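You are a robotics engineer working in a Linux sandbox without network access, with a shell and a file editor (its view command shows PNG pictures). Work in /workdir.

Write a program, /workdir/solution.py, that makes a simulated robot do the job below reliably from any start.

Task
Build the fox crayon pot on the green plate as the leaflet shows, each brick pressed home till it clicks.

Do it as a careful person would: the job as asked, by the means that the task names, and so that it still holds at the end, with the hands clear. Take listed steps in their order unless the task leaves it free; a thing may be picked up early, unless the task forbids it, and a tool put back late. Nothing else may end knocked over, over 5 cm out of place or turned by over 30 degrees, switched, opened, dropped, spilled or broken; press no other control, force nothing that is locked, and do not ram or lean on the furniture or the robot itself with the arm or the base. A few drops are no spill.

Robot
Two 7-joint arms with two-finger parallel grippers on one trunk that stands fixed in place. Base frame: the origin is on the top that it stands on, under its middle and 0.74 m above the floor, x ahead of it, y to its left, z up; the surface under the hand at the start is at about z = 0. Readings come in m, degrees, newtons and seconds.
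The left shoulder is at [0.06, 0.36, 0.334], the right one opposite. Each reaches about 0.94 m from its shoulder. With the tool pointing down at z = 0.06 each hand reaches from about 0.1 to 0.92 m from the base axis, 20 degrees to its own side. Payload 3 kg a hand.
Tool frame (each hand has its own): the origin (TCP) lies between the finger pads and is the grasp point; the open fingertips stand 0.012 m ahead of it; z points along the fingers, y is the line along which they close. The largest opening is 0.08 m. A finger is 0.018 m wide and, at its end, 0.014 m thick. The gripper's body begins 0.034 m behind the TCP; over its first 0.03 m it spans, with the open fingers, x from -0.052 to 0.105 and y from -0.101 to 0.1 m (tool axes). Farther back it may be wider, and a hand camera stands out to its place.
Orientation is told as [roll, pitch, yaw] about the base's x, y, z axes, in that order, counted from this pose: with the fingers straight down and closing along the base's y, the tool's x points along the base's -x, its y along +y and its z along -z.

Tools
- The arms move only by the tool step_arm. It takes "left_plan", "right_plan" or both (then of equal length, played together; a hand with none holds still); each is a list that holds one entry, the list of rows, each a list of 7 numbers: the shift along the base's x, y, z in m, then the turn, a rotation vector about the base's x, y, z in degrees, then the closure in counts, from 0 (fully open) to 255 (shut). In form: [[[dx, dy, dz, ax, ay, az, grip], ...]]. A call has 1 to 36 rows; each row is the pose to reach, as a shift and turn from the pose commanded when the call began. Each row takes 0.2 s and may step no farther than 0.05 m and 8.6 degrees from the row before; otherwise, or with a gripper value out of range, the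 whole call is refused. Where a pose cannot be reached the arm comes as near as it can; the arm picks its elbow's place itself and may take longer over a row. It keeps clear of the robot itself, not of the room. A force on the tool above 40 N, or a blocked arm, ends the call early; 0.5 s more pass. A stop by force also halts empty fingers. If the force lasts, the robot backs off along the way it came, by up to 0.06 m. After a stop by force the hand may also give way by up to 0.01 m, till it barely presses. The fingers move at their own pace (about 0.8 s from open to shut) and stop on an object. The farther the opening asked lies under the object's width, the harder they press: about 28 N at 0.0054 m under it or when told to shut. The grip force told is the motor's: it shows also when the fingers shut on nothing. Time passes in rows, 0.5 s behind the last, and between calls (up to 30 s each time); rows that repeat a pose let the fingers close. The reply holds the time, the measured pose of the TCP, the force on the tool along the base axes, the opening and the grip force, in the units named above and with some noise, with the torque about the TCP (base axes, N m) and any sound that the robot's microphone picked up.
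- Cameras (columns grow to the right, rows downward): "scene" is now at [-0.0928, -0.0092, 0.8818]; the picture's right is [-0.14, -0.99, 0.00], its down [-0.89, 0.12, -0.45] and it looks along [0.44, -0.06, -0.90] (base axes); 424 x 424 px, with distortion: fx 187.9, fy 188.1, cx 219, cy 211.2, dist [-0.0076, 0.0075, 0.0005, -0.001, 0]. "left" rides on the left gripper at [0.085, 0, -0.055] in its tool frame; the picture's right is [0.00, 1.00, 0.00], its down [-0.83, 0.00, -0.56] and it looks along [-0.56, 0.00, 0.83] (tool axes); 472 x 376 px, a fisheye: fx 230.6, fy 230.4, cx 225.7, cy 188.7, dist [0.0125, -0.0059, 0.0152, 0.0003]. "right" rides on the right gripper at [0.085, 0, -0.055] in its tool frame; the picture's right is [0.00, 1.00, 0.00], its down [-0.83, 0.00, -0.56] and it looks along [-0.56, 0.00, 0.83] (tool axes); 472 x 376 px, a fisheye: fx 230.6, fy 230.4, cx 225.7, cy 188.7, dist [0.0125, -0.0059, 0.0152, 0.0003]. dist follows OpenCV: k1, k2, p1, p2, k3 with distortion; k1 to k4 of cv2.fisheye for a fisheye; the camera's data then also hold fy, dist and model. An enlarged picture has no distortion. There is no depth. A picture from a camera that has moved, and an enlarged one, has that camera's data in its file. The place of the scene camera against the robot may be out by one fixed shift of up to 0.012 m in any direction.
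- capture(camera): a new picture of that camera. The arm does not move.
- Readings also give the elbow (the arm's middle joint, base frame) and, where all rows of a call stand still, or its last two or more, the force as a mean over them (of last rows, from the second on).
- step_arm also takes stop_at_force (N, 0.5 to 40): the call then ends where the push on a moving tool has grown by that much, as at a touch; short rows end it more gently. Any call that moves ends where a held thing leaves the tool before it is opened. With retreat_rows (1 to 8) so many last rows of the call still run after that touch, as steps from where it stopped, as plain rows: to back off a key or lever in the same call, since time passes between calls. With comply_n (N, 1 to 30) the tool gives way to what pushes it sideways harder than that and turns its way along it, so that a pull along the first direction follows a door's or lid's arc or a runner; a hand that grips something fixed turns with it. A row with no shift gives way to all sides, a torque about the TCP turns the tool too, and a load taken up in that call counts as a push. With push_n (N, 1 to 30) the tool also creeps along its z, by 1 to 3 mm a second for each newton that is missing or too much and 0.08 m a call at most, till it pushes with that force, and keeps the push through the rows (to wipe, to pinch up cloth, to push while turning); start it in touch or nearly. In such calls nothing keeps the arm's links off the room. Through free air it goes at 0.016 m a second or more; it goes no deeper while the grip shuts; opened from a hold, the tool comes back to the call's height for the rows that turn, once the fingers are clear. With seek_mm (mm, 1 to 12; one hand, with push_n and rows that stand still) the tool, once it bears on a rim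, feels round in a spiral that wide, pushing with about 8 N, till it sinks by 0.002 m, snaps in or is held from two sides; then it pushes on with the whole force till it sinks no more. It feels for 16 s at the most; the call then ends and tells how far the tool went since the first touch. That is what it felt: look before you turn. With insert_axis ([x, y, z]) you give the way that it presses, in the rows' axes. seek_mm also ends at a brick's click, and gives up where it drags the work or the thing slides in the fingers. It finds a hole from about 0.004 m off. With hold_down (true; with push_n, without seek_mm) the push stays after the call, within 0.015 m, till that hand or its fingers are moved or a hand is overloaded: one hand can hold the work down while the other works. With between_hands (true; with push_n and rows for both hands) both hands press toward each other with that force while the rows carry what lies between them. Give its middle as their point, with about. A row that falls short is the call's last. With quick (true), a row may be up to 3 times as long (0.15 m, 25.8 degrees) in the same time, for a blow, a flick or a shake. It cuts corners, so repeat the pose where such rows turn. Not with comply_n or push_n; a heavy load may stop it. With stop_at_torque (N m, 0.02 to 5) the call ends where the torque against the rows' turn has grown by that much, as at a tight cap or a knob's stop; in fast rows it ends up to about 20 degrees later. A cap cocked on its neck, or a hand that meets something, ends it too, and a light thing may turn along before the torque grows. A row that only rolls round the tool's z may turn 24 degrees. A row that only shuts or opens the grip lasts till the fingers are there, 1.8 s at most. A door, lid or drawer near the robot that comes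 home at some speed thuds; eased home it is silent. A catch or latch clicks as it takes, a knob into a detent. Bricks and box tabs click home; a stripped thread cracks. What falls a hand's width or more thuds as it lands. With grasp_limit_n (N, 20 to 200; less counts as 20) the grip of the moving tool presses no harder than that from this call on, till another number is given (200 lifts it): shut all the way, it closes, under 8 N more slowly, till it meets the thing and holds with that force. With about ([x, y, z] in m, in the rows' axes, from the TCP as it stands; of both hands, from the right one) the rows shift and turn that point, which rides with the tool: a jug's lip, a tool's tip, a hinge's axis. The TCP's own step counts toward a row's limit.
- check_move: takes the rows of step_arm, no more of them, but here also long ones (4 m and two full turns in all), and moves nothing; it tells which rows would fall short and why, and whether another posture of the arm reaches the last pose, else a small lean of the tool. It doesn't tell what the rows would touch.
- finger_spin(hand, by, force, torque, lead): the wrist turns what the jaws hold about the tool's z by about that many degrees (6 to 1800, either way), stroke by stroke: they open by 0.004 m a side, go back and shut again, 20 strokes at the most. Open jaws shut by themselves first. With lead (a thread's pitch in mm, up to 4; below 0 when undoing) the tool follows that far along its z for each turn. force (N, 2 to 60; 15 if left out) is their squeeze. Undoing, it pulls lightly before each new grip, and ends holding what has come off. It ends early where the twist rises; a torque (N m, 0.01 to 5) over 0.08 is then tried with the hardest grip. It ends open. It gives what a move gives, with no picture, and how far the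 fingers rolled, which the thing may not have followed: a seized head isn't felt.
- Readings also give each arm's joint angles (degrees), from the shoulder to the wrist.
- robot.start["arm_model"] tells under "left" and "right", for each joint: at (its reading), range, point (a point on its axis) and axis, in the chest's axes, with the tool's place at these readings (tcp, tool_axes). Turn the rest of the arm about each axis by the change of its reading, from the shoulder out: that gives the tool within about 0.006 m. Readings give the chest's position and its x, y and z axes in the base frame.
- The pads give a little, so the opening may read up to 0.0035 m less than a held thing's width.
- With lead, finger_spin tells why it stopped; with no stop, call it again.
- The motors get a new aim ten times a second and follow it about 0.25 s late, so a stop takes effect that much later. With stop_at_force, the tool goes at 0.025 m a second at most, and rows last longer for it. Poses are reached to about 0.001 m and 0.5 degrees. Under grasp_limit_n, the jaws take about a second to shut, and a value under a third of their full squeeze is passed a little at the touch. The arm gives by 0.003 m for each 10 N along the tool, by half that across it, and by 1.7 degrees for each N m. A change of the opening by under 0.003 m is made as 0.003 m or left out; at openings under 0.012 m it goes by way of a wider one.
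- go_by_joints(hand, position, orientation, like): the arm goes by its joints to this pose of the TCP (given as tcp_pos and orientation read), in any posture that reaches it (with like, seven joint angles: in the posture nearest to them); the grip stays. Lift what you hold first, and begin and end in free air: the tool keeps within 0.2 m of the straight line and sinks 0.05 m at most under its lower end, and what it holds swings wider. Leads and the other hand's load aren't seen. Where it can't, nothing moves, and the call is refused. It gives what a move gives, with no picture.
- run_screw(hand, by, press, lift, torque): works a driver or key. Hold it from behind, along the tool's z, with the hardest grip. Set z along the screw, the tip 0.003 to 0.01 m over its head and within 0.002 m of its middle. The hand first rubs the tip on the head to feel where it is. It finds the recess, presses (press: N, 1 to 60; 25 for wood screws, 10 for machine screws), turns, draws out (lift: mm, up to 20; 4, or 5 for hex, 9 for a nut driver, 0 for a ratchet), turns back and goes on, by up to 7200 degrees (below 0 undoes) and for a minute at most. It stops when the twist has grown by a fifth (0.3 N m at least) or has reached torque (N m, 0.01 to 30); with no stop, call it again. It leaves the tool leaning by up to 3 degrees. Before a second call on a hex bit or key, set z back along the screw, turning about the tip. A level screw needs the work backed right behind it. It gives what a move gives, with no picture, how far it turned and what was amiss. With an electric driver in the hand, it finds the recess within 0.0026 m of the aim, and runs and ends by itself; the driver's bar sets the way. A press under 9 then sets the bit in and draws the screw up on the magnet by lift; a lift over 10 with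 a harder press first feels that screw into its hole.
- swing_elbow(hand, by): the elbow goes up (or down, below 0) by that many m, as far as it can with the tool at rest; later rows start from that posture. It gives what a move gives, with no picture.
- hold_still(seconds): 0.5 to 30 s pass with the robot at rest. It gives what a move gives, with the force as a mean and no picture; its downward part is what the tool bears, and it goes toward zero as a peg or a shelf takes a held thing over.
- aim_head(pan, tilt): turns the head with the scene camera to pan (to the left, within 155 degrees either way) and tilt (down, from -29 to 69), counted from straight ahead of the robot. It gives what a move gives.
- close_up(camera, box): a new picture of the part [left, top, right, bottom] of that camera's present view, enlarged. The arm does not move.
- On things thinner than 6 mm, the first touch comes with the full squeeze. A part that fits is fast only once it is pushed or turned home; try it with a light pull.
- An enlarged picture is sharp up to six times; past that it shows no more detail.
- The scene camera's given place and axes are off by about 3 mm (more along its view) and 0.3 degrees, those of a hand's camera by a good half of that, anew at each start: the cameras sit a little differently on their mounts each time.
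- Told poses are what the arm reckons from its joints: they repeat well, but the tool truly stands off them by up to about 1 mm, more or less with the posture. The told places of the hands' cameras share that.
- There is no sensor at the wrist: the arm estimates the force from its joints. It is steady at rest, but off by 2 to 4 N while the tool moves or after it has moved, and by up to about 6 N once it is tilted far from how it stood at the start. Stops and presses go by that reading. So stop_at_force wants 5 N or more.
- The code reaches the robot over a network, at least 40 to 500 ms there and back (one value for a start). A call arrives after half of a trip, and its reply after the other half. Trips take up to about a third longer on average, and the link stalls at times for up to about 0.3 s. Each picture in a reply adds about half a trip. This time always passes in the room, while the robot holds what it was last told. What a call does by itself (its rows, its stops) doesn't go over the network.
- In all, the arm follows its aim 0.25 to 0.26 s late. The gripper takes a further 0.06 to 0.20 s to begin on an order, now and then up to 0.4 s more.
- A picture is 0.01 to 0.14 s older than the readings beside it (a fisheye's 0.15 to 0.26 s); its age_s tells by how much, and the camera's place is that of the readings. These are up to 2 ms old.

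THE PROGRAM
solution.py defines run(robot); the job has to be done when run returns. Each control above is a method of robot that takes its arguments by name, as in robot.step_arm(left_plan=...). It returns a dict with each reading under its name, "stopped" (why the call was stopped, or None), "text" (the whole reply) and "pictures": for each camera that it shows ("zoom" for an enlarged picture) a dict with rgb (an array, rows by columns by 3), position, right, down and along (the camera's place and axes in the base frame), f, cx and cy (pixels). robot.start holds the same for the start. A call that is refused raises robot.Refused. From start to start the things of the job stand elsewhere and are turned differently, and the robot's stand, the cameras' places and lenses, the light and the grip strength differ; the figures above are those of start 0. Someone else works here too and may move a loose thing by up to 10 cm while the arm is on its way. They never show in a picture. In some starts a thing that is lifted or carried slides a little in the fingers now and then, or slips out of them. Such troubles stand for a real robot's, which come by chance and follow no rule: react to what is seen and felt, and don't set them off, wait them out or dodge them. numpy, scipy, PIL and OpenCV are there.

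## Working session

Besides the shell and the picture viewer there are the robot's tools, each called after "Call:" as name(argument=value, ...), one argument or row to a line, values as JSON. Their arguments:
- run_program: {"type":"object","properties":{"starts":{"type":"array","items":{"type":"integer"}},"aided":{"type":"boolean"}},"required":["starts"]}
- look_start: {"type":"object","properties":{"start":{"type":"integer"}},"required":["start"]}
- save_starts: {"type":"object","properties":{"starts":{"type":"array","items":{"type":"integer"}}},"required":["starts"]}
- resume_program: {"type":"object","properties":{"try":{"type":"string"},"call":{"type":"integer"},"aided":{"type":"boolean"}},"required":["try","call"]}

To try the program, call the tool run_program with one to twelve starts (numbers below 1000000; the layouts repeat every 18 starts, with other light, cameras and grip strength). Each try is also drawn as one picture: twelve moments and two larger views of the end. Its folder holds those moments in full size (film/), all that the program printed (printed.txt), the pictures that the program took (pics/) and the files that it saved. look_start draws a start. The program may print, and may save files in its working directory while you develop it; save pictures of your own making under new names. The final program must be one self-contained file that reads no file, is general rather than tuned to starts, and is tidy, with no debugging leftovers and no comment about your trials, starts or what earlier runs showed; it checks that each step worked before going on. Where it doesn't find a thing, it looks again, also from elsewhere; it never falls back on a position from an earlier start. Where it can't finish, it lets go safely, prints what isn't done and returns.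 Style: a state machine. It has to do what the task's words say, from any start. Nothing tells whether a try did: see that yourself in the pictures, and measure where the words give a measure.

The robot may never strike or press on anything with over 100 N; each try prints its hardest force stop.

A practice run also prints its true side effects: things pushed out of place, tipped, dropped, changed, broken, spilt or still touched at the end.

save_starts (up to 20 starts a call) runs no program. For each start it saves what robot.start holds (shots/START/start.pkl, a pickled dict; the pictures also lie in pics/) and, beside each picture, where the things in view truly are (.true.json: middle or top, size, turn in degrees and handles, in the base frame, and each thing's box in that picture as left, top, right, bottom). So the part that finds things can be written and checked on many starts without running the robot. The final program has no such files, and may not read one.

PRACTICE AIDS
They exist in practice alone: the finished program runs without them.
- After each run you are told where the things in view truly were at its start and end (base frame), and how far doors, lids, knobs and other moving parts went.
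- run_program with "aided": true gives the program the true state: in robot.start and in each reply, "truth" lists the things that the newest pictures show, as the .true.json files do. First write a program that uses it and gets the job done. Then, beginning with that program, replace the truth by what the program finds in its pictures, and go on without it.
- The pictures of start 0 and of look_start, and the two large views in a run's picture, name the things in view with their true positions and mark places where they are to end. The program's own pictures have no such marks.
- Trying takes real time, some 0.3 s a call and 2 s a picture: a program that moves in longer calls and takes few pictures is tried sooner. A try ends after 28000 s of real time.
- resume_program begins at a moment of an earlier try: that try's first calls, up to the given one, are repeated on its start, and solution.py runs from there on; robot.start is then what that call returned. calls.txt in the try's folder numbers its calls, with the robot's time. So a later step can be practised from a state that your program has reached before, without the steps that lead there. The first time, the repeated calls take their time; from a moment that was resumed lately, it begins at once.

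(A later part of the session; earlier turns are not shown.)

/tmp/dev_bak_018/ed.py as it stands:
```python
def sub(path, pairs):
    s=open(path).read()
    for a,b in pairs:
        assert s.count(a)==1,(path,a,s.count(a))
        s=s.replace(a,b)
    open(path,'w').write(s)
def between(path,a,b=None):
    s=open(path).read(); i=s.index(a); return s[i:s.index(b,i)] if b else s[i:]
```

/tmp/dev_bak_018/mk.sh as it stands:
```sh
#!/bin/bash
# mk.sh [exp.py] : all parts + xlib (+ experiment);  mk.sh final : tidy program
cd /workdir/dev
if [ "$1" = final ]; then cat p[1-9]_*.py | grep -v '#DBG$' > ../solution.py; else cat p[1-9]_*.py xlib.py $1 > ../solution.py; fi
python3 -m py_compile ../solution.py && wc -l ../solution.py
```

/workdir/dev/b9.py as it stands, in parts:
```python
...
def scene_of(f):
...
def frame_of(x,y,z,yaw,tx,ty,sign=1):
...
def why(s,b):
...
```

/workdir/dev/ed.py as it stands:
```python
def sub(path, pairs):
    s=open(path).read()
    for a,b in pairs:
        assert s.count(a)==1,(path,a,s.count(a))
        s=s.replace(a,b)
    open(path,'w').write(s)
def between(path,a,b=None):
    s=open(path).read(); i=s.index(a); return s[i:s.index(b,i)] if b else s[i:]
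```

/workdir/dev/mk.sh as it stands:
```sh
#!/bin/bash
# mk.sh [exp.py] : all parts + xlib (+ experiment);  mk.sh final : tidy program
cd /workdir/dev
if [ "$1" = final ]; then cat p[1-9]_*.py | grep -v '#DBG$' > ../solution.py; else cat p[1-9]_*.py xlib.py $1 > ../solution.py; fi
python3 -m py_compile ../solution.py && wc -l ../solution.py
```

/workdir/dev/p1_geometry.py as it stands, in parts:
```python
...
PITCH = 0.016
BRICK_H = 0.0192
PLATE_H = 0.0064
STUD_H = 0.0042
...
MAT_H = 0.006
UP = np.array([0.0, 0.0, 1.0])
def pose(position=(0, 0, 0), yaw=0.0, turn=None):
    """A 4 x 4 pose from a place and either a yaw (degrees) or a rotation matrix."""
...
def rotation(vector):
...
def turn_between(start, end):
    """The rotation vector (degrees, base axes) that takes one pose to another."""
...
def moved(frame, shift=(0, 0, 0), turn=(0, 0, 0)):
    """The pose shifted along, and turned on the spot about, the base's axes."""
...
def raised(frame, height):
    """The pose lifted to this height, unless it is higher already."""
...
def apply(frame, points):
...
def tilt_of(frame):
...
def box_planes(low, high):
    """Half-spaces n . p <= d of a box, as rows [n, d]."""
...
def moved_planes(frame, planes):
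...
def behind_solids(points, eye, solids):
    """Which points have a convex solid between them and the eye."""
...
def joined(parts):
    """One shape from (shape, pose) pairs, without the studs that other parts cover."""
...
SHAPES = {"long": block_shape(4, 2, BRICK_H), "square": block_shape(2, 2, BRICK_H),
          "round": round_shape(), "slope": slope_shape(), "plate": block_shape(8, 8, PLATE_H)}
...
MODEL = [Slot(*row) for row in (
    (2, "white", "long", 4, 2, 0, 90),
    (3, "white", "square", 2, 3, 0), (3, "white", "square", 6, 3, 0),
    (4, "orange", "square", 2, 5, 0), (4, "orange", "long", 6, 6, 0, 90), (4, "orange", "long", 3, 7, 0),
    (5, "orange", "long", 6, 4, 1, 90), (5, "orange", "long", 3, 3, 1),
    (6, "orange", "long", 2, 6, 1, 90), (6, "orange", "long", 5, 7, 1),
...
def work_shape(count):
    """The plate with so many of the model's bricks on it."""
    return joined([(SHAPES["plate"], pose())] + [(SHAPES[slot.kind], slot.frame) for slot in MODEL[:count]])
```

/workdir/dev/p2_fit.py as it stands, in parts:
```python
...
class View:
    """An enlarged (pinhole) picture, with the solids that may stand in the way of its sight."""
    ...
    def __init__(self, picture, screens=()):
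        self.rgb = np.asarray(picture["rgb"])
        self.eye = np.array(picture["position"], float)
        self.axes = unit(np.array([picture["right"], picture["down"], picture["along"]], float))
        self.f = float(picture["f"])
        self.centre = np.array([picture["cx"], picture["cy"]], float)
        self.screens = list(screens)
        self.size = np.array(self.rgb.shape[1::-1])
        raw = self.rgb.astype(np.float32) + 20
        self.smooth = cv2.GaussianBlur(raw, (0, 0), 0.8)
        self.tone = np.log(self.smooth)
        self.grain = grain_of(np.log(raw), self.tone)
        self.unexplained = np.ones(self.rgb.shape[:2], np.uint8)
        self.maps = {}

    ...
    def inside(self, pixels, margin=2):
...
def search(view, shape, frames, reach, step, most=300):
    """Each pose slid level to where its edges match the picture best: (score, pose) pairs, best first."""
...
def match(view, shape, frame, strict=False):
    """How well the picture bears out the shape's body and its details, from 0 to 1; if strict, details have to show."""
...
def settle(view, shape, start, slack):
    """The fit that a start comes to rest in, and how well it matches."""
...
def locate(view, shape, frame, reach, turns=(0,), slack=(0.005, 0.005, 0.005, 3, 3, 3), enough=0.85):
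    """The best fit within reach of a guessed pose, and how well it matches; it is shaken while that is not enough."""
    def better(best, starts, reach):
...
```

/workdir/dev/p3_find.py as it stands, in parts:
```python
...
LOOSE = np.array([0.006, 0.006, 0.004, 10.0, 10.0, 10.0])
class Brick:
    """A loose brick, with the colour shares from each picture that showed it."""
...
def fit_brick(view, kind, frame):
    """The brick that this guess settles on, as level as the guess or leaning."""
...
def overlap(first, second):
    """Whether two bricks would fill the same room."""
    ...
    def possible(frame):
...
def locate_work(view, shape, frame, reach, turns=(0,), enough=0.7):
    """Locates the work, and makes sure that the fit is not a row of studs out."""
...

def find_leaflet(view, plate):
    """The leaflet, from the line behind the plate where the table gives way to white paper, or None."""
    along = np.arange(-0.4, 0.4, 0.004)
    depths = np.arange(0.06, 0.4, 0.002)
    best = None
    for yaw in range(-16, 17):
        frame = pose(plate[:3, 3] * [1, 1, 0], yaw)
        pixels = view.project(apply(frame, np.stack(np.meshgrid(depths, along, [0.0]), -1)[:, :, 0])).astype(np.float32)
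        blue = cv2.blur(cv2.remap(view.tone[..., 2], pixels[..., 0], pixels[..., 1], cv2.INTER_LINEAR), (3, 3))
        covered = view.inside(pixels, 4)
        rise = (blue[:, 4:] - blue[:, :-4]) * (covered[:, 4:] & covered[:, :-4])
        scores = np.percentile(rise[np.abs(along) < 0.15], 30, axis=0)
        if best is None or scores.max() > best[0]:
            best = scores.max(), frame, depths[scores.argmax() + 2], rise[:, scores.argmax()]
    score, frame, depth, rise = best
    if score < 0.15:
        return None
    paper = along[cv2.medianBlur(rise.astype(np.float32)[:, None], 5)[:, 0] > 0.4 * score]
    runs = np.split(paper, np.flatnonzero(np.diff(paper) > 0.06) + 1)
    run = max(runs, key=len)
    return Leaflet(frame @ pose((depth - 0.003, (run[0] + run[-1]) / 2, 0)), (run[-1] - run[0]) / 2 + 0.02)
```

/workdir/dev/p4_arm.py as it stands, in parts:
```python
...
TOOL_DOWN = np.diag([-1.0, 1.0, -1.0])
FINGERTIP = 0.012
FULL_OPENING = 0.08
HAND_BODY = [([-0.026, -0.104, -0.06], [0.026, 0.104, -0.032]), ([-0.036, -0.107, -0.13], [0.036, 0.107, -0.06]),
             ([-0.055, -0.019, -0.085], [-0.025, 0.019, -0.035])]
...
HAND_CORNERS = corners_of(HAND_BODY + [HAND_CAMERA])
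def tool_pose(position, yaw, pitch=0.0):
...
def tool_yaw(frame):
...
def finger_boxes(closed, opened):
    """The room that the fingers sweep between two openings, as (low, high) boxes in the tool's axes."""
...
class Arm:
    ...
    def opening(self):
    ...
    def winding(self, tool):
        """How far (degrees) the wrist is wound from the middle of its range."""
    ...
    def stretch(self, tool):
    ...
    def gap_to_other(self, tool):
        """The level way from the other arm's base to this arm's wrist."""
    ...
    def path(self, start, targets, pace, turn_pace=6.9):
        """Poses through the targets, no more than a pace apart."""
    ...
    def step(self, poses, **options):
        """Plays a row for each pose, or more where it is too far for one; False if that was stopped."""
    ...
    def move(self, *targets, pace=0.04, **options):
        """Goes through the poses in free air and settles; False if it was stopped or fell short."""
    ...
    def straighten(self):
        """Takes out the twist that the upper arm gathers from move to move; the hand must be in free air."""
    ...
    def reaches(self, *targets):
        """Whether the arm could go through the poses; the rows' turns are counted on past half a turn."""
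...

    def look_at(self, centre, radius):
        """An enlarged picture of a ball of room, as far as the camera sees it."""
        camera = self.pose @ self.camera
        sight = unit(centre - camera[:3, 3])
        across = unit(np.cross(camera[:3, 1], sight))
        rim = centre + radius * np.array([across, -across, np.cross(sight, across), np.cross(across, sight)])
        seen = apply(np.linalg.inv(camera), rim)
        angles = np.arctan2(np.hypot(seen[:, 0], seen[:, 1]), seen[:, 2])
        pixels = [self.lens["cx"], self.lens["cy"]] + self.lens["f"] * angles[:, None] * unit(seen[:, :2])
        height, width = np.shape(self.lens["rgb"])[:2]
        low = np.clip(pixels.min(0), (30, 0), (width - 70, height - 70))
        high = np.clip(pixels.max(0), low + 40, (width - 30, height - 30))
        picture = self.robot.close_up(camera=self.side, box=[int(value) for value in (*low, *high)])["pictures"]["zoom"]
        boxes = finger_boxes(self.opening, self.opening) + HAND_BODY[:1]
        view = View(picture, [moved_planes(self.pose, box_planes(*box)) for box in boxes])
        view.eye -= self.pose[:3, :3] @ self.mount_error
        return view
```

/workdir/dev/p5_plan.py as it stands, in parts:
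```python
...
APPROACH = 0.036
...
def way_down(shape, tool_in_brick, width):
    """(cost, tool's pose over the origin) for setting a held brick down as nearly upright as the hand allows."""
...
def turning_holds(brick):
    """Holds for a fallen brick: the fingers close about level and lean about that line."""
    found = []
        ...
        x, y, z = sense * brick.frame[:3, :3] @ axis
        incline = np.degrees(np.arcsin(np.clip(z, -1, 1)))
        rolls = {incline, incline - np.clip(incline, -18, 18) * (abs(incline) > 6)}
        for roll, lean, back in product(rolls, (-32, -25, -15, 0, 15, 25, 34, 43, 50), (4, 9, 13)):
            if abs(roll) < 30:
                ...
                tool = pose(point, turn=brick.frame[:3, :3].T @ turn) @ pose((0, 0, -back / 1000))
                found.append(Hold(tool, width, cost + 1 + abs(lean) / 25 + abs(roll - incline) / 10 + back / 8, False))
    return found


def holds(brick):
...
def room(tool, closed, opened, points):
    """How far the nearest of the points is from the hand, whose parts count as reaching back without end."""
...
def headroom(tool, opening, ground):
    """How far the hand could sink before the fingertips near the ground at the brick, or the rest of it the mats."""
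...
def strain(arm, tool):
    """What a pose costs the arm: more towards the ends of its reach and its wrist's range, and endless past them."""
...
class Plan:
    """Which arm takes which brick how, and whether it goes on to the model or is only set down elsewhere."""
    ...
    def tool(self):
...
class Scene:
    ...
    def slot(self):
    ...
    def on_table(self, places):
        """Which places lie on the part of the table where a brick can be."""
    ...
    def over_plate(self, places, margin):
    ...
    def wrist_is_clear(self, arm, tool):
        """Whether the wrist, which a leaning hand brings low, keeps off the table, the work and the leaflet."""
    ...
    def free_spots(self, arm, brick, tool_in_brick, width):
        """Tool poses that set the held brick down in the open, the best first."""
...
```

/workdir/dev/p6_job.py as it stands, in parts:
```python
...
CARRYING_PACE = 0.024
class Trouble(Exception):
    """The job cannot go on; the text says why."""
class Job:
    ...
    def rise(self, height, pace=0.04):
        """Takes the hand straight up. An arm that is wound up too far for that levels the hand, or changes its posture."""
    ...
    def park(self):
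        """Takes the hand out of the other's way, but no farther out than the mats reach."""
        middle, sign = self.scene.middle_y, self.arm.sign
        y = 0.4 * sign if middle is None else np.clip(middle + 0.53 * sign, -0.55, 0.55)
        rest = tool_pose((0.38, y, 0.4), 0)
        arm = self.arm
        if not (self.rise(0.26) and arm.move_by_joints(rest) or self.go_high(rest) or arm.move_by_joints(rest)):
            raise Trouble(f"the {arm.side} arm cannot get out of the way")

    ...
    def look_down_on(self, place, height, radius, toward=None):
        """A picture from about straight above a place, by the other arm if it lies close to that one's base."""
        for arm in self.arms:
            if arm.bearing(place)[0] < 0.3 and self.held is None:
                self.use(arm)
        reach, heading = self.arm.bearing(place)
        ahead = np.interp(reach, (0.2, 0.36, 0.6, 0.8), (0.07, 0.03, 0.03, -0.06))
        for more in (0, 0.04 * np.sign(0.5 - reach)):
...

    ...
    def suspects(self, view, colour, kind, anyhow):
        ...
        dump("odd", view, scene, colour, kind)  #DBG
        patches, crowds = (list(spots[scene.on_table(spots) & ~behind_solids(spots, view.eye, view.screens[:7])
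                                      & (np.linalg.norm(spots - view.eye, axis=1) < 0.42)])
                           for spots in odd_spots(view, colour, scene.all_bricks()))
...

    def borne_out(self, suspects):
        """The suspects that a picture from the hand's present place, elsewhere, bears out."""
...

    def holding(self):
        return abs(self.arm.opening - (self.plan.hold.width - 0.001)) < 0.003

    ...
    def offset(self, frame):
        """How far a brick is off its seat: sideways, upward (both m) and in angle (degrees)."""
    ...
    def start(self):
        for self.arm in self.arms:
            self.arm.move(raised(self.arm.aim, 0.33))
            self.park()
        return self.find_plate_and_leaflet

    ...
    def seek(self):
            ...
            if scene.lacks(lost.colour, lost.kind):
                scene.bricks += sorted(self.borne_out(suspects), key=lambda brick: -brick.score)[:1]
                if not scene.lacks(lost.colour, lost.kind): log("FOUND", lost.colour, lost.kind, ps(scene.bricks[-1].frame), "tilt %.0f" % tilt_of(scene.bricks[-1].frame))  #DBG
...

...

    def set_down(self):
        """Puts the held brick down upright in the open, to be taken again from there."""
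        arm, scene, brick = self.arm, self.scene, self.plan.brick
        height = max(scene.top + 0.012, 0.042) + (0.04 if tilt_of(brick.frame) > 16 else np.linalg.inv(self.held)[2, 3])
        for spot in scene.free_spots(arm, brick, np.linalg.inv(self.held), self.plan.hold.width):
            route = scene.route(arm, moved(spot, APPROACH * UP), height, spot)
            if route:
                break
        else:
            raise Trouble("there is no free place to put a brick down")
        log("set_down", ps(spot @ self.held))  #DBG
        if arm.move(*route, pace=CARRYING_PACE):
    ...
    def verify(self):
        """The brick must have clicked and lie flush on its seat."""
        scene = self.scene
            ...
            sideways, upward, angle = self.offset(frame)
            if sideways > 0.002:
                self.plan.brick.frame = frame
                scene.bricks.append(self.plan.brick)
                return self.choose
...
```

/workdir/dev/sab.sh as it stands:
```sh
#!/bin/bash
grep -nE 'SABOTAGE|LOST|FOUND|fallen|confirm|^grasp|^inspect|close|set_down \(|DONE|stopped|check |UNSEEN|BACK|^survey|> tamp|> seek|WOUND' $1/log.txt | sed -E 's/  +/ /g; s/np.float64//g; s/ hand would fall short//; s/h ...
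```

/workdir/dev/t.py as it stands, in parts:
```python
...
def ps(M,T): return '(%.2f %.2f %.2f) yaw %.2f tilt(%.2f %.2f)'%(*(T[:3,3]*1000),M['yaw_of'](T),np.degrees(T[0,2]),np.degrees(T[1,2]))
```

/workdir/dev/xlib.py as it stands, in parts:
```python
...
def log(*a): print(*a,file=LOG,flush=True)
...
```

```bash
cd /workdir/dev; export OMP_NUM_THREADS=1; cat t.py | head -30; ls ../runs/027_start21/*.pkl | tail -2; ls ../runs/027_start24/*.pkl | tail -2; cat > b11.py <<'E'
from b9 import *
for r,kind,fr in (('027_start21','round',(174.6,362.2,0.2,-0.4,0,0)),('027_start24','slope',(462.6,274.6,17.6,-18.6,-26.2,31.3,-1))):
    s,d=scene_of(sorted(glob.glob('/workdir/runs/%s/*.pkl'%r))[-1]); b=Brick(kind,frame_of(*fr),0.8,[np.eye(5)[0]])
    s.bricks=[o for o in s.bricks if not overlap(o,b)]+[b]
    print(r,why(s,b), ps(M,s.leaflet.frame), s.leaflet.half_width)
    if kind=='round':
        rows=[]
        for a in arms:
            for h in holds(b):
                T=b.frame@h.tool
                bases=a.shoulder[:2]*[[1,1],[1,-1]]
                rows.append((a.side,round(tool_yaw(T)),round(np.degrees(np.arccos(-T[2,2]))),round(a.stretch(T),3),round(a.winding(T)),round(np.linalg.norm(apply(T,HAND_CORNERS)[:,None,:2]-bases,axis=2).min(),3),round(np.linalg.norm(a.gap_to_other(T)),3)))
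        for x in sorted(set(x for x in rows if x[5]>0.09 and x[6]>0.19 and 0.15<x[3]<0.72 and abs(x[4])<160))[::3]: print(x)
E
python3 b11.py | sed 's/np.float64//g'
```

```text
import json,glob,sys,time
import numpy as np, cv2
sys.path.insert(0,'/workdir/dev')
from mont import mont
def loadpic(f):
    j=json.load(open(f[:-3]+'json')); j['rgb']=cv2.imread(f)[:,:,::-1].copy(); return j
def draw(M,view,items,s=2,gain=1.0):
    im=cv2.resize(np.clip(view.rgb[:,:,::-1]*gain,0,255).astype(np.uint8),None,fx=s,fy=s,interpolation=cv2.INTER_CUBIC)
    for shape,T in items:
        e,_=M['seen_edges'](view,shape,T,5000)
        for p in view.project(M['apply'](T,e[:,:3])):
            cv2.circle(im,tuple(np.rint(((p+0.5)*s-0.5)*16).astype(int)),14,(255,0,255),-1,cv2.LINE_AA,4)
    return im
def load(*parts):
    M={}
    import glob
    for f in sorted(glob.glob('/workdir/dev/p[0-9]*.py')):
        if not parts or int(f.split('/')[-1][1]) in parts: exec(compile(open(f).read(),f,'exec'),M)
    return M
def ps(M,T): return '(%.2f %.2f %.2f) yaw %.2f tilt(%.2f %.2f)'%(*(T[:3,3]*1000),M['yaw_of'](T),np.degrees(T[0,2]),np.degrees(T[1,2]))
../runs/027_start21/494_fallen.pkl
../runs/027_start21/497_confirm.pkl
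../runs/027_start24/463_fallen.pkl
../runs/027_start24/466_confirm.pkl
027_start21 {('left', 'strain'): 396, ('right', 'strain'): 396} (531.92 180.65 0.00) yaw 1.00 tilt(0.00 0.00) 0.23200000000000018
('left', 180, 25, (0.155), -136, (0.091), (0.757))
('left', 180, 32, (0.179), -136, (0.094), (0.764))
('right', 180, 25, (0.673), 54, (0.091), (0.23))
('right', 180, 32, (0.682), 54, (0.094), (0.253))
027_start24 {('left', 'head'): 228, ('left', 'wrist'): 161, ('left', 'room'): 151, ('left', 'strain'): 324, ('right', 'head'): 217, ('right', 'strain'): 380, ('right', 'wrist'): 46, ('right', 'room'): 221} (524.64 169.52 0.00) yaw -2.00 tilt(0.00 0.00) 0.23200000000000018
```

```bash
cd /workdir/dev; export OMP_NUM_THREADS=1; python3 - <<'E'
from ed import *
sub('p5_plan.py',[("""        rolls = {incline, incline - np.clip(incline, -18, 18) * (abs(incline) > 6)}
""","""        rolls = (incline, incline - 15, incline + 15)
"""),("abs(roll - incline) / 10 + back / 8","abs(roll - incline) / 5 + back / 8")])
E
python3 b11.py | sed 's/np.float64//g' | tail -1; (python3 b10.py 1 150 > /tmp/b10a.txt &  python3 b10.py 2 150 > /tmp/b10b.txt; wait); cat /tmp/b10a.txt /tmp/b10b.txt
```

```text
027_start24 {('left', 'wrist'): 174, ('left', 'head'): 181, ('left', 'room'): 131, ('left', 'strain'): 324, ('right', 'strain'): 312, ('right', 'head'): 212, ('right', 'room'): 244, ('right', 'wrist'): 42} (524.64 169.52 0.00) yaw -2.00 tilt(0.00 0.00) 0.23200000000000018
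150 [ 2.1  7.6 15.6] [  0 116  24   7   3]
NONE round [462.  45.  19.] tilt 90 count 10 work [40. 88.] near 50 reach 509 leaf -64
149 [ 2.   8.1 16.8] [  0 121  18   8   2]
```

```bash
cd /workdir/dev; python3 - <<'E'
from ed import *
s=open('p5_plan.py').read()
print('rolls' , [l for l in s.splitlines() if 'roll' in l])
sub('p6_job.py',[("""            if sideways > 0.002:
                self.plan.brick.frame = frame
""","""            if sideways > 0.002 or upward > STUD_H - 0.0005:
                self.plan.brick.frame = frame
"""),
('''        """The brick must have clicked and lie flush on its seat."""''','''        """The brick must have clicked and lie flush on its seat. One that rides on the studs is taken anew, never forced."""'''),
(between('p6_job.py','    def set_down(self):','        log("set_down"'),'''    def set_down(self):
        """Puts the held brick down upright in the open, to be taken again from there."""
        arm, scene, brick = self.arm, self.scene, self.plan.brick
        way = self.way_to_free_spot() or self.rise(0.2, CARRYING_PACE) and arm.straighten() and self.way_to_free_spot()
        if not self.holding():
            return self.slipped
        if not way:
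            raise Trouble("there is no free place to put a brick down")
        *route, spot = way
'''),
('''    def holding(self):
''','''    def way_to_free_spot(self):
        """Poses that take the held brick to a free spot on the table, or None."""
        arm, scene, grip = self.arm, self.scene, np.linalg.inv(self.held)
        height = max(scene.top + 0.012, 0.042) + (0.04 if tilt_of(self.plan.brick.frame) > 16 else grip[2, 3])
        for spot in scene.free_spots(arm, self.plan.brick, grip, self.plan.hold.width):
            route = scene.route(arm, moved(spot, APPROACH * UP), height, spot)
            if route:
                return route + [spot]
        return None

    def holding(self):
''')])
E
grep -n "def set_down" -A32 p6_job.py
```

```text
rolls ['        rolls = (incline, incline - 15, incline + 15)', '        for roll, lean, back in product(rolls, (-32, -25, -15, 0, 15, 25, 34, 43, 50), (4, 9, 13)):', '            if abs(roll) < 30:', '                turn = rotation([0, 0, np.degrees(np.arctan2(-x, y))]) @ rotation([roll, 0, 0]) @ rotation([0, lean, 0]) @ TOOL_DOWN', '                found.append(Hold(tool, width, cost + 1 + abs(lean) / 25 + abs(roll - incline) / 5 + back / 8, False))']
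433:    def set_down(self):
434-        """Puts the held brick down upright in the open, to be taken again from there."""
435-        arm, scene, brick = self.arm, self.scene, self.plan.brick
436-        way = self.way_to_free_spot() or self.rise(0.2, CARRYING_PACE) and arm.straighten() and self.way_to_free_spot()
437-        if not self.holding():
438-            return self.slipped
439-        if not way:
440-            raise Trouble("there is no free place to put a brick down")
441-        *route, spot = way
442-        log("set_down", ps(spot @ self.held))  #DBG
443-        if arm.move(*route, pace=CARRYING_PACE):
444-            arm.move(spot, pace=0.01, stop_at_force=10)
445-        if not self.holding():
446-            return self.slipped
447-        if arm.pose[2, 3] > spot[2, 3] + 0.012:
448-            self.attempt("putting the brick down", 6)
449-            scene.flat_spots = []
450-            return self.set_down
451-        brick.frame = arm.pose @ self.held
452-        self.let_go(0.006)
453-        if tilt_of(brick.frame) > 16:
454-            self.lost = brick
455-            return self.seek
456-        scene.bricks.append(brick)
457-        return self.choose
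458-
459-    def slipped(self):
460-        """The brick has left the fingers: the hand rises, and it is sought from there."""
461-        self.lost = self.plan.brick
462-        self.lost.frame = self.arm.pose @ self.held
463-        log("LOST", ps(self.lost.frame))  #DBG
464-        self.held = None
465-        self.arm.move(moved(self.arm.aim, 0.03 * UP))
```

```bash
cd /workdir/dev; python3 - <<'E'
from ed import *
sub('p6_job.py',[("if sideways > 0.002 or upward > STUD_H - 0.0005:","if sideways > 0.002 or upward > STUD_H - 0.0005 and not clicked:")])
E
./mk.sh final; python3 -m pyflakes ../solution.py 2>&1 | head; awk 'length>120' ../solution.py | wc -l; awk 'length>130' ../solution.py | wc -l; grep -nE "\blog\(|\bsave\(|\bdump\(|time\.|DBG|\bps\(|\bst\(" ../solution.py; python3 - <<'E'
import ast,re
s=open('/workdir/solution.py').read()
t=ast.parse(s)
names=set()
for n in ast.walk(t):
    if isinstance(n,(ast.FunctionDef,ast.ClassDef)): names.add(n.name)
    if isinstance(n,ast.Assign):
        for x in n.targets:
            for y in ast.walk(x):
                if isinstance(y,ast.Name): names.add(y.id)
                if isinstance(y,ast.Attribute): names.add(y.attr)
for n in sorted(names):
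    if len(re.findall(r'\b'+n+r'\b',s))<2: print('unused',n)
E
awk 'length>120 {print FILENAME":"FNR": "$0}' p[1-6]_*.py | grep -v '#DBG$' | cut -c1-200
```

```text
1944 ../solution.py
python3.13: No module named pyflakes
41
12
308:        self.tone = np.log(self.smooth)
309:        self.grain = grain_of(np.log(raw), self.tone)
529:    xx, xy, yy = slopes_of(cv2.GaussianBlur(np.log(image.astype(np.float32) + 25), (0, 0), 0.8))
666:    contrast = np.linalg.norm(np.log((rgb + 20) / (around + 20)), axis=2)
1630:        """Goes over the whole table for the loose bricks, from a little elsewhere each time."""
p1_geometry.py:85:     return np.any([np.zeros(len(points), bool)] + [(points @ planes[:, :3].T < planes[:, 3]).all(1) for planes in solids], 0)
p2_fit.py:89:         offsets = steps[2:-2] + np.where(peak, 0.25 * (before - after) / np.minimum(before - 2 * here + after, -1e-9), 0)
p2_fit.py:148:                 across = normals @ view.axes[:2] * view.f - ((now - view.centre) * normals).sum(1)[:, None] * view.axes[2]
p2_fit.py:197:         fits = [settle(view, shape, start, slack) for _, start in search(view, shape, starts, reach, max(0.0008, reach / 12))[:2]]
p2_fit.py:203:     for depth, lean in ((0.003, (0, 0, 0)), (-0.003, (0, 0, 0)), *((0, (x, y, 0)) for x, y in ((6, 0), (-6, 0), (0, 6), (0, -6)))):
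p2_fit.py:207:         best = better(best, [moved(start @ crown, depth * sight, lean) @ np.linalg.inv(crown)], 0.002 if best[1] > 0.6 else reach)
p3_find.py:69:         for kind, turn, offset, least in (("long", 0, (0, 0.5), 7), ("long", 0, (1, 0.5), 7), ("square", 0, (0, 0.5), 4),
p3_find.py:221:         return sorted(((match(view, shape, fit, strict=True), fit) for fit, _ in fits if possible(fit)), key=lambda pair: -pair[0])
p3_find.py:275:     return [pose((centre[0] / 1000, centre[1] / 1000, 0), yaw) @ pose((x / 2000, y / 2000, 0)) for x, y in product(*hidden)]
p4_arm.py:31:     for inner, outer, half, back, front in ((0.0, 0.014, 0.009, -0.007, FINGERTIP), (0.006, 0.021, 0.010, -0.017, -0.007),
p4_arm.py:112:             count = int(np.ceil(max(np.linalg.norm(shift) / pace, np.hypot(spin, np.linalg.norm(lean)) / turn_pace) - 0.01))
p4_arm.py:119:         return [[*map(float, np.r_[each[:3, 3] - self.aim[:3, 3], turn_between(self.aim, each)]), self.grip] for each in poses]
p4_arm.py:137:             count = next((i for i, each in enumerate(queue[:36]) if np.linalg.norm(turn_between(self.aim, each)) > 118), 36)
p4_arm.py:160:             reply = self.robot.go_by_joints(hand=self.side, position=tool[:3, 3].tolist(), orientation=angles.tolist(), like=like.tolist())
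p5_plan.py:34:             offsets = (0, 0.0045) if kind == "round" else (0, 0.013, 0.022) if kind == "long" and not lengthwise else (0, 0.007)
p5_plan.py:77:             found.append((axis, width, point, 100 * np.linalg.norm(point - BRICK_H / 2 * UP) + 1.5 * (brick.kind == "long" and side)))
p5_plan.py:90:                 turn = rotation([0, 0, np.degrees(np.arctan2(-x, y))]) @ rotation([roll, 0, 0]) @ rotation([0, lean, 0]) @ TOOL_DOWN
p5_plan.py:191:         have, need = (sum((each.colour, each.kind) == (colour, kind) for each in things) for things in (self.bricks, MODEL[self.count:]))
p5_plan.py:220:         return things + [(brick.shape, brick.frame) for brick in self.bricks if np.linalg.norm(brick.middle - place) < reach + 0.03]
p5_plan.py:240:         """Poses that take the hand up, across at this height and down to the target; None unless it can go there and beyond."""
p5_plan.py:263:             if headroom(tool, opening, ground) < 0 or any(room(moved(tool, lift * UP), hold.width, opening, points) < least for lift in lifts):
p5_plan.py:301:                 cost += opening[1] + (seatings[arm, hold] if builds else way_down(brick.shape, hold.tool, hold.width))[0]
p5_plan.py:327:                 if strain(arm, tool) < 2 and self.wrist_is_clear(arm, tool) and room(tool, width, width + 0.012, points) > 0.004:
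p6_job.py:36:         """Takes the hand straight up. An arm that is wound up too far for that levels the hand, or changes its posture."""
p6_job.py:45:         """Takes the hand across at this height, or else well over the work, to the target; False if it cannot get there."""
p6_job.py:108:             return clear & view.inside(pixels, 8) & scene.on_table(points) & ~behind_solids(points, view.eye, view.screens)
p6_job.py:117:             same = next((brick for brick in found if overlap(brick, known)), None) or fit_brick(view, known.kind, known.frame)
p6_job.py:151:         spots = [spot for i, spot in enumerate(spots) if all(np.linalg.norm(spot - other) > 0.012 for other in spots[:i])]
p6_job.py:156:             grounds = [MAT_H / 2, *np.arange(PLATE_H + STUD_H, scene.top + 0.001 if scene.over_plate(spot, 0.04) else 0, BRICK_H)]
p6_job.py:188:         """Finds the brick near a guessed pose and the work in one picture: the brick's pose or None, and whether the work showed."""
p6_job.py:200:             frame, score = locate(view, shape, max(slid + [(frame, score)], key=lambda pair: pair[1])[0], 0.002, slack=LOOSE)
p6_job.py:234:         """Presses down past the tool's pose at which the brick is home, harder if need be, and eases off to a light push."""
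p6_job.py:237:             self.arm.step(self.arm.path(self.arm.aim, [home], 0.004)[:-1] + [moved(home, -each * UP) for each in depths])
p6_job.py:284:                 frame, score = locate_work(arm.look_at(scene.work[:3, 3], 0.085), scene.shape, scene.work, 0.007, (-2, 0, 2), 0.85)
p6_job.py:323:         """Picks the brick to fetch: one that can go straight on, else one to set down where it can, else one in the way."""
p6_job.py:336:             return 0.5 * (arm is not self.arm) + 0.5 * (brick not in self.fresh) + 40 * np.linalg.norm(places - brick.middle, axis=1).min()
p6_job.py:375:         for index, shift in enumerate(0.09 * np.array([(0, 0, 0), (0, 1, 0), (-1, 0, 0), (0, -1, 0), (1, 0, 0), (0, 0, 0)])):
p6_job.py:420:         if arm.reaches(plan.tool) and arm.move(moved(plan.tool, (APPROACH - 0.006) * UP), plan.tool, pace=0.01, stop_at_force=12):
p6_job.py:533:         hangs = frame is not None and work_shows and self.offset(frame)[0] < 0.0015 and self.offset(frame)[1] < STUD_H + 0.001
p6_job.py:552:         """The brick must have clicked and lie flush on its seat. One that rides on the studs is taken anew, never forced."""
p6_job.py:602:         print("The fox crayon pot is built." if score > 0.55 else "All bricks are on, but the last look did not bear out the pot.")
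```

```bash
cd /workdir/dev; mkdir -p bak && cp p[1-6]_*.py bak/; python3 - <<'E'
from ed import *
sub('p1_geometry.py',[
("""    return np.any([np.zeros(len(points), bool)] + [(points @ planes[:, :3].T < planes[:, 3]).all(1) for planes in solids], 0)
""","""    inside = np.zeros(len(points), bool)
    for planes in solids:
        inside |= (points @ planes[:, :3].T < planes[:, 3]).all(1)
    return inside
"""),
("""    return joined([(SHAPES["plate"], pose())] + [(SHAPES[slot.kind], slot.frame) for slot in MODEL[:count]])
""","""    return joined([(SHAPES["plate"], pose())] + [(SHAPES[slot.kind], slot.frame) for slot in MODEL[:count]])

"""),
])
sub('p2_fit.py',[
("""        offsets = steps[2:-2] + np.where(peak, 0.25 * (before - after) / np.minimum(before - 2 * here + after, -1e-9), 0)
""","""        bend = np.minimum(before - 2 * here + after, -1e-9)
        offsets = steps[2:-2] + np.where(peak, 0.25 * (before - after) / bend, 0)
"""),
("""                across = normals @ view.axes[:2] * view.f - ((now - view.centre) * normals).sum(1)[:, None] * view.axes[2]
""","""                off_centre = ((now - view.centre) * normals).sum(1)[:, None]
                across = normals @ view.axes[:2] * view.f - off_centre * view.axes[2]
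"""),
("""        fits = [settle(view, shape, start, slack) for _, start in search(view, shape, starts, reach, max(0.0008, reach / 12))[:2]]
        return max([best] + fits, key=lambda pair: pair[1])
""","""        found = search(view, shape, starts, reach, max(0.0008, reach / 12))
        return max([best] + [settle(view, shape, start, slack) for _, start in found[:2]], key=lambda pair: pair[1])
"""),
("""    for depth, lean in ((0.003, (0, 0, 0)), (-0.003, (0, 0, 0)), *((0, (x, y, 0)) for x, y in ((6, 0), (-6, 0), (0, 6), (0, -6)))):
        if not 0.25 < best[1] < enough:
            break
        start = best[0] if best[1] > 0.6 else frame
        best = better(best, [moved(start @ crown, depth * sight, lean) @ np.linalg.inv(crown)], 0.002 if best[1] > 0.6 else reach)
""","""    for depth, roll, pitch in ((0.003, 0, 0), (-0.003, 0, 0), (0, 6, 0), (0, -6, 0), (0, 0, 6), (0, 0, -6)):
        if not 0.25 < best[1] < enough:
            break
        start, within = (best[0], 0.002) if best[1] > 0.6 else (frame, reach)
        best = better(best, [moved(start @ crown, depth * sight, (roll, pitch, 0)) @ np.linalg.inv(crown)], within)
"""),
])
sub('p3_find.py',[
("""        for kind, turn, offset, least in (("long", 0, (0, 0.5), 7), ("long", 0, (1, 0.5), 7), ("square", 0, (0, 0.5), 4),
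                                          ("round", 0, (0, 0.5), 3), ("slope", 90, (0, 0.5), 2)):
            frame = pose(apply(pose(between, yaw), np.r_[offset, 0] * PITCH), yaw + turn)
""","""        for kind, turn, offset, least in (("long", 0, 0, 7), ("long", 0, PITCH, 7), ("square", 0, 0, 4),
                                          ("round", 0, 0, 3), ("slope", 90, 0, 2)):
            frame = pose(between, yaw) @ pose((offset, PITCH / 2, 0), turn)
"""),
("""        return sorted(((match(view, shape, fit, strict=True), fit) for fit, _ in fits if possible(fit)), key=lambda pair: -pair[0])
""","""        scored = [(match(view, shape, fit, strict=True), fit) for fit, _ in fits if possible(fit)]
        return sorted(scored, key=lambda pair: -pair[0])
"""),
("""    return [pose((centre[0] / 1000, centre[1] / 1000, 0), yaw) @ pose((x / 2000, y / 2000, 0)) for x, y in product(*hidden)]
""","""    middle = pose((centre[0] / 1000, centre[1] / 1000, 0), yaw)
    return [middle @ pose((x / 2000, y / 2000, 0)) for x, y in product(*hidden)]
"""),
("""        self.unexplained""" if 0 else """def find_leaflet(view, plate):""","""def find_leaflet(view, plate):"""),
])
sub('p4_arm.py',[
("""    for inner, outer, half, back, front in ((0.0, 0.014, 0.009, -0.007, FINGERTIP), (0.006, 0.021, 0.010, -0.017, -0.007),
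                                            (0.008, 0.027, 0.011, -0.034, -0.017)):
""","""    for inner, outer, half, back, front in FINGER_PARTS:
"""),
("""HAND_BODY = [""","""FINGER_PARTS = [(0.0, 0.014, 0.009, -0.007, FINGERTIP), (0.006, 0.021, 0.010, -0.017, -0.007),
                (0.008, 0.027, 0.011, -0.034, -0.017)]
HAND_BODY = ["""),
("""            count = int(np.ceil(max(np.linalg.norm(shift) / pace, np.hypot(spin, np.linalg.norm(lean)) / turn_pace) - 0.01))
""","""            angle = np.hypot(spin, np.linalg.norm(lean))
            count = int(np.ceil(max(np.linalg.norm(shift) / pace, angle / turn_pace) - 0.01))
"""),
("""        return [[*map(float, np.r_[each[:3, 3] - self.aim[:3, 3], turn_between(self.aim, each)]), self.grip] for each in poses]
""","""        return [(each - self.aim)[:3, 3].tolist() + turn_between(self.aim, each).tolist() + [self.grip]
                for each in poses]
"""),
("""            count = next((i for i, each in enumerate(queue[:36]) if np.linalg.norm(turn_between(self.aim, each)) > 118), 36)
""","""            turns = [np.linalg.norm(turn_between(self.aim, each)) for each in queue[:36]]
            count = next((index for index, turn in enumerate(turns) if turn > 118), 36)
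"""),
("""            reply = self.robot.go_by_joints(hand=self.side, position=tool[:3, 3].tolist(), orientation=angles.tolist(), like=like.tolist())
""","""            reply = self.robot.go_by_joints(hand=self.side, position=tool[:3, 3].tolist(),
                                            orientation=angles.tolist(), like=like.tolist())
"""),
])
sub('p5_plan.py',[
("""            offsets = (0, 0.0045) if kind == "round" else (0, 0.013, 0.022) if kind == "long" and not lengthwise else (0, 0.007)
            spots = [along * offset for offset in sorted({*offsets, *-np.array(offsets)})]
""","""            offsets = {"round": (0.0045,), "square": (0.007,), "long": (0.007,) if lengthwise else (0.013, 0.022)}[kind]
            spots = [along * offset for offset in sorted([0, *offsets, *-np.array(offsets)])]
"""),
("""            found.append((axis, width, point, 100 * np.linalg.norm(point - BRICK_H / 2 * UP) + 1.5 * (brick.kind == "long" and side)))
""","""            cost = 100 * np.linalg.norm(point - BRICK_H / 2 * UP) + 1.5 * (brick.kind == "long" and side)
            found.append((axis, width, point, cost))
"""),
("""                turn = rotation([0, 0, np.degrees(np.arctan2(-x, y))]) @ rotation([roll, 0, 0]) @ rotation([0, lean, 0]) @ TOOL_DOWN
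""","""                turn = rotation(yaw * UP) @ rotation([roll, 0, 0]) @ rotation([0, lean, 0]) @ TOOL_DOWN
"""),
("""        incline = np.degrees(np.arcsin(np.clip(z, -1, 1)))
""","""        yaw, incline = np.degrees([np.arctan2(-x, y), np.arcsin(np.clip(z, -1, 1))])
"""),
("""        have, need = (sum((each.colour, each.kind) == (colour, kind) for each in things) for things in (self.bricks, MODEL[self.count:]))
""","""        have, need = (sum((each.colour, each.kind) == (colour, kind) for each in things)
                      for things in (self.bricks, MODEL[self.count:]))
"""),
("""        return things + [(brick.shape, brick.frame) for brick in self.bricks if np.linalg.norm(brick.middle - place) < reach + 0.03]
""","""        return things + [(brick.shape, brick.frame) for brick in self.bricks
                         if np.linalg.norm(brick.middle - place) < reach + 0.03]
"""),
('''        """Poses that take the hand up, across at this height and down to the target; None unless it can go there and beyond."""
''','''        """Poses up, across at this height and down to the target; None unless the hand can go there and beyond."""
'''),
("""            if headroom(tool, opening, ground) < 0 or any(room(moved(tool, lift * UP), hold.width, opening, points) < least for lift in lifts):
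""","""            cramped = (room(moved(tool, lift * UP), hold.width, opening, points) < least for lift in lifts)
            if headroom(tool, opening, ground) < 0 or any(cramped):
"""),
("""                cost += opening[1] + (seatings[arm, hold] if builds else way_down(brick.shape, hold.tool, hold.width))[0]
                ready.append((cost, Plan(arm, brick, hold, opening[0], builds)))
""","""                onward = seatings[arm, hold] if builds else way_down(brick.shape, hold.tool, hold.width)
                ready.append((cost + opening[1] + onward[0], Plan(arm, brick, hold, opening[0], builds)))
"""),
("""                if strain(arm, tool) < 2 and self.wrist_is_clear(arm, tool) and room(tool, width, width + 0.012, points) > 0.004:
""","""                if (strain(arm, tool) < 2 and self.wrist_is_clear(arm, tool)
                        and room(tool, width, width + 0.012, points) > 0.004):
"""),
])
sub('p6_job.py',[
('''        """Takes the hand straight up. An arm that is wound up too far for that levels the hand, or changes its posture."""
''','''        """Takes the hand straight up. An arm wound up too far for that levels the hand, or changes its posture."""
'''),
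('''        """Takes the hand across at this height, or else well over the work, to the target; False if it cannot get there."""
''','''        """Takes the hand across at this height, or else well over the work, to the target; False if it cannot."""
'''),
("""            return clear & view.inside(pixels, 8) & scene.on_table(points) & ~behind_solids(points, view.eye, view.screens)
""","""            clear &= ~behind_solids(points, view.eye, view.screens)
            return clear & view.inside(pixels, 8) & scene.on_table(points)
"""),
("""            same = next((brick for brick in found if overlap(brick, known)), None) or fit_brick(view, known.kind, known.frame)
""","""            same = next((brick for brick in found if overlap(brick, known)), None)
            same = same or fit_brick(view, known.kind, known.frame)
"""),
("""        patches, crowds = (list(spots[scene.on_table(spots) & ~behind_solids(spots, view.eye, view.screens[:7])
""","""        patches, crowds = (list(spots[scene.on_table(spots) & ~behind_solids(spots, view.eye, self.arm.solids())
"""),
("""        spots = [spot for i, spot in enumerate(spots) if all(np.linalg.norm(spot - other) > 0.012 for other in spots[:i])]
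""","""        spots = [spot for index, spot in enumerate(spots)
                 if all(np.linalg.norm(spot - other) > 0.012 for other in spots[:index])]
"""),
("""            grounds = [MAT_H / 2, *np.arange(PLATE_H + STUD_H, scene.top + 0.001 if scene.over_plate(spot, 0.04) else 0, BRICK_H)]
""","""            highest = scene.top + 0.001 if scene.over_plate(spot, 0.04) else 0
            grounds = [MAT_H / 2, *np.arange(PLATE_H + STUD_H, highest, BRICK_H)]
"""),
("    def borne_out(self, suspects):","    def confirmed(self, suspects):"),
("sorted(self.borne_out(suspects)","sorted(self.confirmed(suspects)"),
('''        """Finds the brick near a guessed pose and the work in one picture: the brick's pose or None, and whether the work showed."""
''','''        """Finds the brick near a guess, and the work, in one picture: its pose or None, and whether the work showed."""
'''),
("""            frame, score = locate(view, shape, max(slid + [(frame, score)], key=lambda pair: pair[1])[0], 0.002, slack=LOOSE)
""","""            frame, _ = max(slid + [(frame, score)], key=lambda pair: pair[1])
            frame, score = locate(view, shape, frame, 0.002, slack=LOOSE)
"""),
('''        """Presses down past the tool's pose at which the brick is home, harder if need be, and eases off to a light push."""
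''','''        """Presses down past the tool's pose at which the brick is home, harder if need be, and eases off again."""
'''),
("""            self.arm.step(self.arm.path(self.arm.aim, [home], 0.004)[:-1] + [moved(home, -each * UP) for each in depths])
""","""            way_in = self.arm.path(self.arm.aim, [home], 0.004)[:-1]
            self.arm.step(way_in + [moved(home, -each * UP) for each in depths])
"""),
("""                frame, score = locate_work(arm.look_at(scene.work[:3, 3], 0.085), scene.shape, scene.work, 0.007, (-2, 0, 2), 0.85)
""","""                view = arm.look_at(scene.work[:3, 3], 0.085)
                frame, score = locate_work(view, scene.shape, scene.work, 0.007, (-2, 0, 2), 0.85)
"""),
('''        """Picks the brick to fetch: one that can go straight on, else one to set down where it can, else one in the way."""
''','''        """Picks the brick to fetch: one that can go straight on, else one to regrip elsewhere, else one in the way."""
'''),
("""            return 0.5 * (arm is not self.arm) + 0.5 * (brick not in self.fresh) + 40 * np.linalg.norm(places - brick.middle, axis=1).min()
""","""            from_wanted = np.linalg.norm(places - brick.middle, axis=1).min()
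            return 0.5 * (arm is not self.arm) + 0.5 * (brick not in self.fresh) + 40 * from_wanted
"""),
("for index, shift in enumerate(0.09 * np.array([(0, 0, 0), (0, 1, 0), (-1, 0, 0), (0, -1, 0), (1, 0, 0), (0, 0, 0)])):",
 "for shift in 0.09 * np.array([(0, 0, 0), (0, 1, 0), (-1, 0, 0), (0, -1, 0), (1, 0, 0), (0, 0, 0)]):"),
("""        if arm.reaches(plan.tool) and arm.move(moved(plan.tool, (APPROACH - 0.006) * UP), plan.tool, pace=0.01, stop_at_force=12):
""","""        above = moved(plan.tool, (APPROACH - 0.006) * UP)
        if arm.reaches(plan.tool) and arm.move(above, plan.tool, pace=0.01, stop_at_force=12):
"""),
("""        hangs = frame is not None and work_shows and self.offset(frame)[0] < 0.0015 and self.offset(frame)[1] < STUD_H + 0.001
""","""        hangs = (frame is not None and work_shows
                 and self.offset(frame)[0] < 0.0015 and self.offset(frame)[1] < STUD_H + 0.001)
"""),
('''        """The brick must have clicked and lie flush on its seat. One that rides on the studs is taken anew, never forced."""
''','''        """The brick must have clicked and lie flush on its seat. One that rides on the studs is taken anew."""
'''),
("""        print("The fox crayon pot is built." if score > 0.55 else "All bricks are on, but the last look did not bear out the pot.")
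""","""        print("The fox crayon pot is built." if score > 0.55 else "All bricks are on, but the pot does not look right.")
"""),
("""        for self.arm in self.arms:
            self.arm.move(raised(self.arm.aim, 0.33))
            self.park()
""","""        for arm in self.arms:
            self.arm = arm
            arm.move(raised(arm.aim, 0.33))
            self.park()
"""),
("""        middle, sign = self.scene.middle_y, self.arm.sign
        y = 0.4 * sign if middle is None else np.clip(middle + 0.53 * sign, -0.55, 0.55)
        rest = tool_pose((0.38, y, 0.4), 0)
        arm = self.arm
""","""        arm, middle = self.arm, self.scene.middle_y
        y = 0.4 * arm.sign if middle is None else np.clip(middle + 0.53 * arm.sign, -0.55, 0.55)
        rest = tool_pose((0.38, y, 0.4), 0)
"""),
])
sub('p4_arm.py',[
("""        boxes = finger_boxes(self.opening, self.opening) + HAND_BODY[:1]
        view = View(picture, [moved_planes(self.pose, box_planes(*box)) for box in boxes])
""","""        view = View(picture, self.solids())
"""),
('''    def look_at(self, centre, radius):
''','''    def solids(self):
        """The parts of the hand that stand in its camera's way."""
        boxes = finger_boxes(self.opening, self.opening) + HAND_BODY[:1]
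        return [moved_planes(self.pose, box_planes(*box)) for box in boxes]

    def look_at(self, centre, radius):
'''),
])
s=open('p1_geometry.py').read()
s='''"""Builds the fox crayon pot of the leaflet on the green plate.

The hand cameras find the plate, the leaflet and the bricks by fitting their edges. A state machine (Job) then takes
the bricks in the leaflet's order: it looks, grips, aims over the studs, presses till the click and checks the seat.
"""
'''+s
open('p1_geometry.py','w').write(s)
E
./mk.sh final; awk 'length>120' ../solution.py; grep -n -B3 -A2 '^# -----' ../solution.py | head -70
```

```text
1981 ../solution.py
13-import numpy as np
14-from scipy.spatial.transform import Rotation
15-
16:# ---------------------------------------------------------------- geometry
17-
18-PITCH = 0.016
--
249-SYMMETRY = {"long": (0, 180), "square": (0, 90, 180, 270), "round": (0, 90, 180, 270), "slope": (0,)}
250-
251-
252:# ---------------------------------------------------------------- the model that the leaflet shows
253-
254-class Slot:
--
280-    return joined([(SHAPES["plate"], pose())] + [(SHAPES[slot.kind], slot.frame) for slot in MODEL[:count]])
281-
282-
283:# ---------------------------------------------------------------- fitting shapes to pictures
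284-
285-def slopes_of(tone):
--
490-        best = better(best, [moved(start @ crown, depth * sight, (roll, pitch, 0)) @ np.linalg.inv(crown)], within)
491-    return best
492-
493:# ---------------------------------------------------------------- finding things
494-
495-COLOURS = ("orange", "blue", "black", "brown", "white")
--
822-    return Leaflet(frame @ pose((depth - 0.003, (run[0] + run[-1]) / 2, 0)), (run[-1] - run[0]) / 2 + 0.02)
823-
824-
825:# ---------------------------------------------------------------- the arms
826-
827-TOOL_DOWN = np.diag([-1.0, 1.0, -1.0])
--
1035-        return view
1036-
1037-
1038:# ---------------------------------------------------------------- planning holds
1039-
1040-ENTERED = 0.003
--
1369-                    break
1370-
1371-
1372:# ---------------------------------------------------------------- the job
1373-
1374-CARRYING_PACE = 0.024
```

```bash
cd /workdir/dev; printf '\n' >> p2_fit.py; ./mk.sh final
```

```text
1982 ../solution.py
```

Call:
run_program(
  starts=[39],
)

```text
start 39: the program ran to its end; ended at 1226 s after 759 calls; force stops 1, the hardest at 40 N; side effects: none; picture: runs/028_start39/film.png
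truly, at the start (base frame, m): green base plate middle [0.34, 0.167, 0.005], turned -87.0 degrees; white two-by-four brick middle [0.424, 0.014, 0.018], turned -116.0 degrees; white two-by-two brick middle [0.322, -0.001, 0.018], turned 128.0 degrees; white two-by-two brick middle [0.16, -0.022, 0.012], turned -151.0 degrees; orange two-by-two brick middle [0.318, -0.095, 0.018], turned 159.0 degrees; orange two-by-four brick middle [0.446, -0.181, 0.018], turned -31.0 degrees; orange two-by-four brick middle [0.309, 0.445, 0.018], turned 87.0 degrees; orange two-by-four brick middle [0.353, -0.161, 0.018], turned 147.0 degrees; orange two-by-four brick middle [0.205, 0.559, 0.016], turned -55.0 degrees; orange two-by-four brick middle [0.229, 0.372, 0.018], turned 5.0 degrees; orange two-by-four brick middle [0.471, -0.111, 0.018], turned 174.0 degrees; black round brick middle [0.382, 0.564, 0.018], turned 141.0 degrees; orange two-by-two brick middle [0.434, 0.325, 0.018], turned 81.0 degrees; orange two-by-four brick middle [0.329, 0.541, 0.018], turned 87.0 degrees; orange two-by-four brick middle [0.368, 0.363, 0.018], turned -104.0 degrees; orange two-by-two brick middle [0.219, -0.229, 0.018], turned -85.0 degrees
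truly, at the end (base frame, m): green base plate middle [0.343, 0.167, 0.005], turned -86.0 degrees; white two-by-four brick middle [0.311, 0.165, 0.018], turned 4.0 degrees; white two-by-two brick middle [0.325, 0.198, 0.018], turned -176.0 degrees; white two-by-two brick middle [0.33, 0.134, 0.018], turned -86.0 degrees; orange two-by-two brick middle [0.357, 0.2, 0.018], turned -86.0 degrees; orange two-by-four brick middle [0.373, 0.201, 0.037], turned 4.0 degrees; orange two-by-four brick middle [0.392, 0.155, 0.037], turned 94.0 degrees; orange two-by-four brick middle [0.346, 0.135, 0.037], turned -176.0 degrees; orange two-by-four brick middle [0.378, 0.137, 0.057], turned 4.0 degrees; orange two-by-four brick middle [0.39, 0.186, 0.057], turned -86.0 degrees; orange two-by-four brick middle [0.39, 0.186, 0.018], turned -86.0 degrees; black round brick middle [0.295, 0.164, 0.037], turned -176.0 degrees; orange two-by-two brick middle [0.357, 0.2, 0.057], turned 94.0 degrees; orange two-by-four brick middle [0.326, 0.182, 0.037], turned 94.0 degrees; orange two-by-four brick middle [0.377, 0.137, 0.018], turned 4.0 degrees; orange two-by-two brick middle [0.327, 0.166, 0.057], turned -86.0 degrees
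Stopped: gripping the brick did not work in 14 tries. Not done: step 11: brown slope brick at studs (2, 3), and the 2 bricks after it.
```

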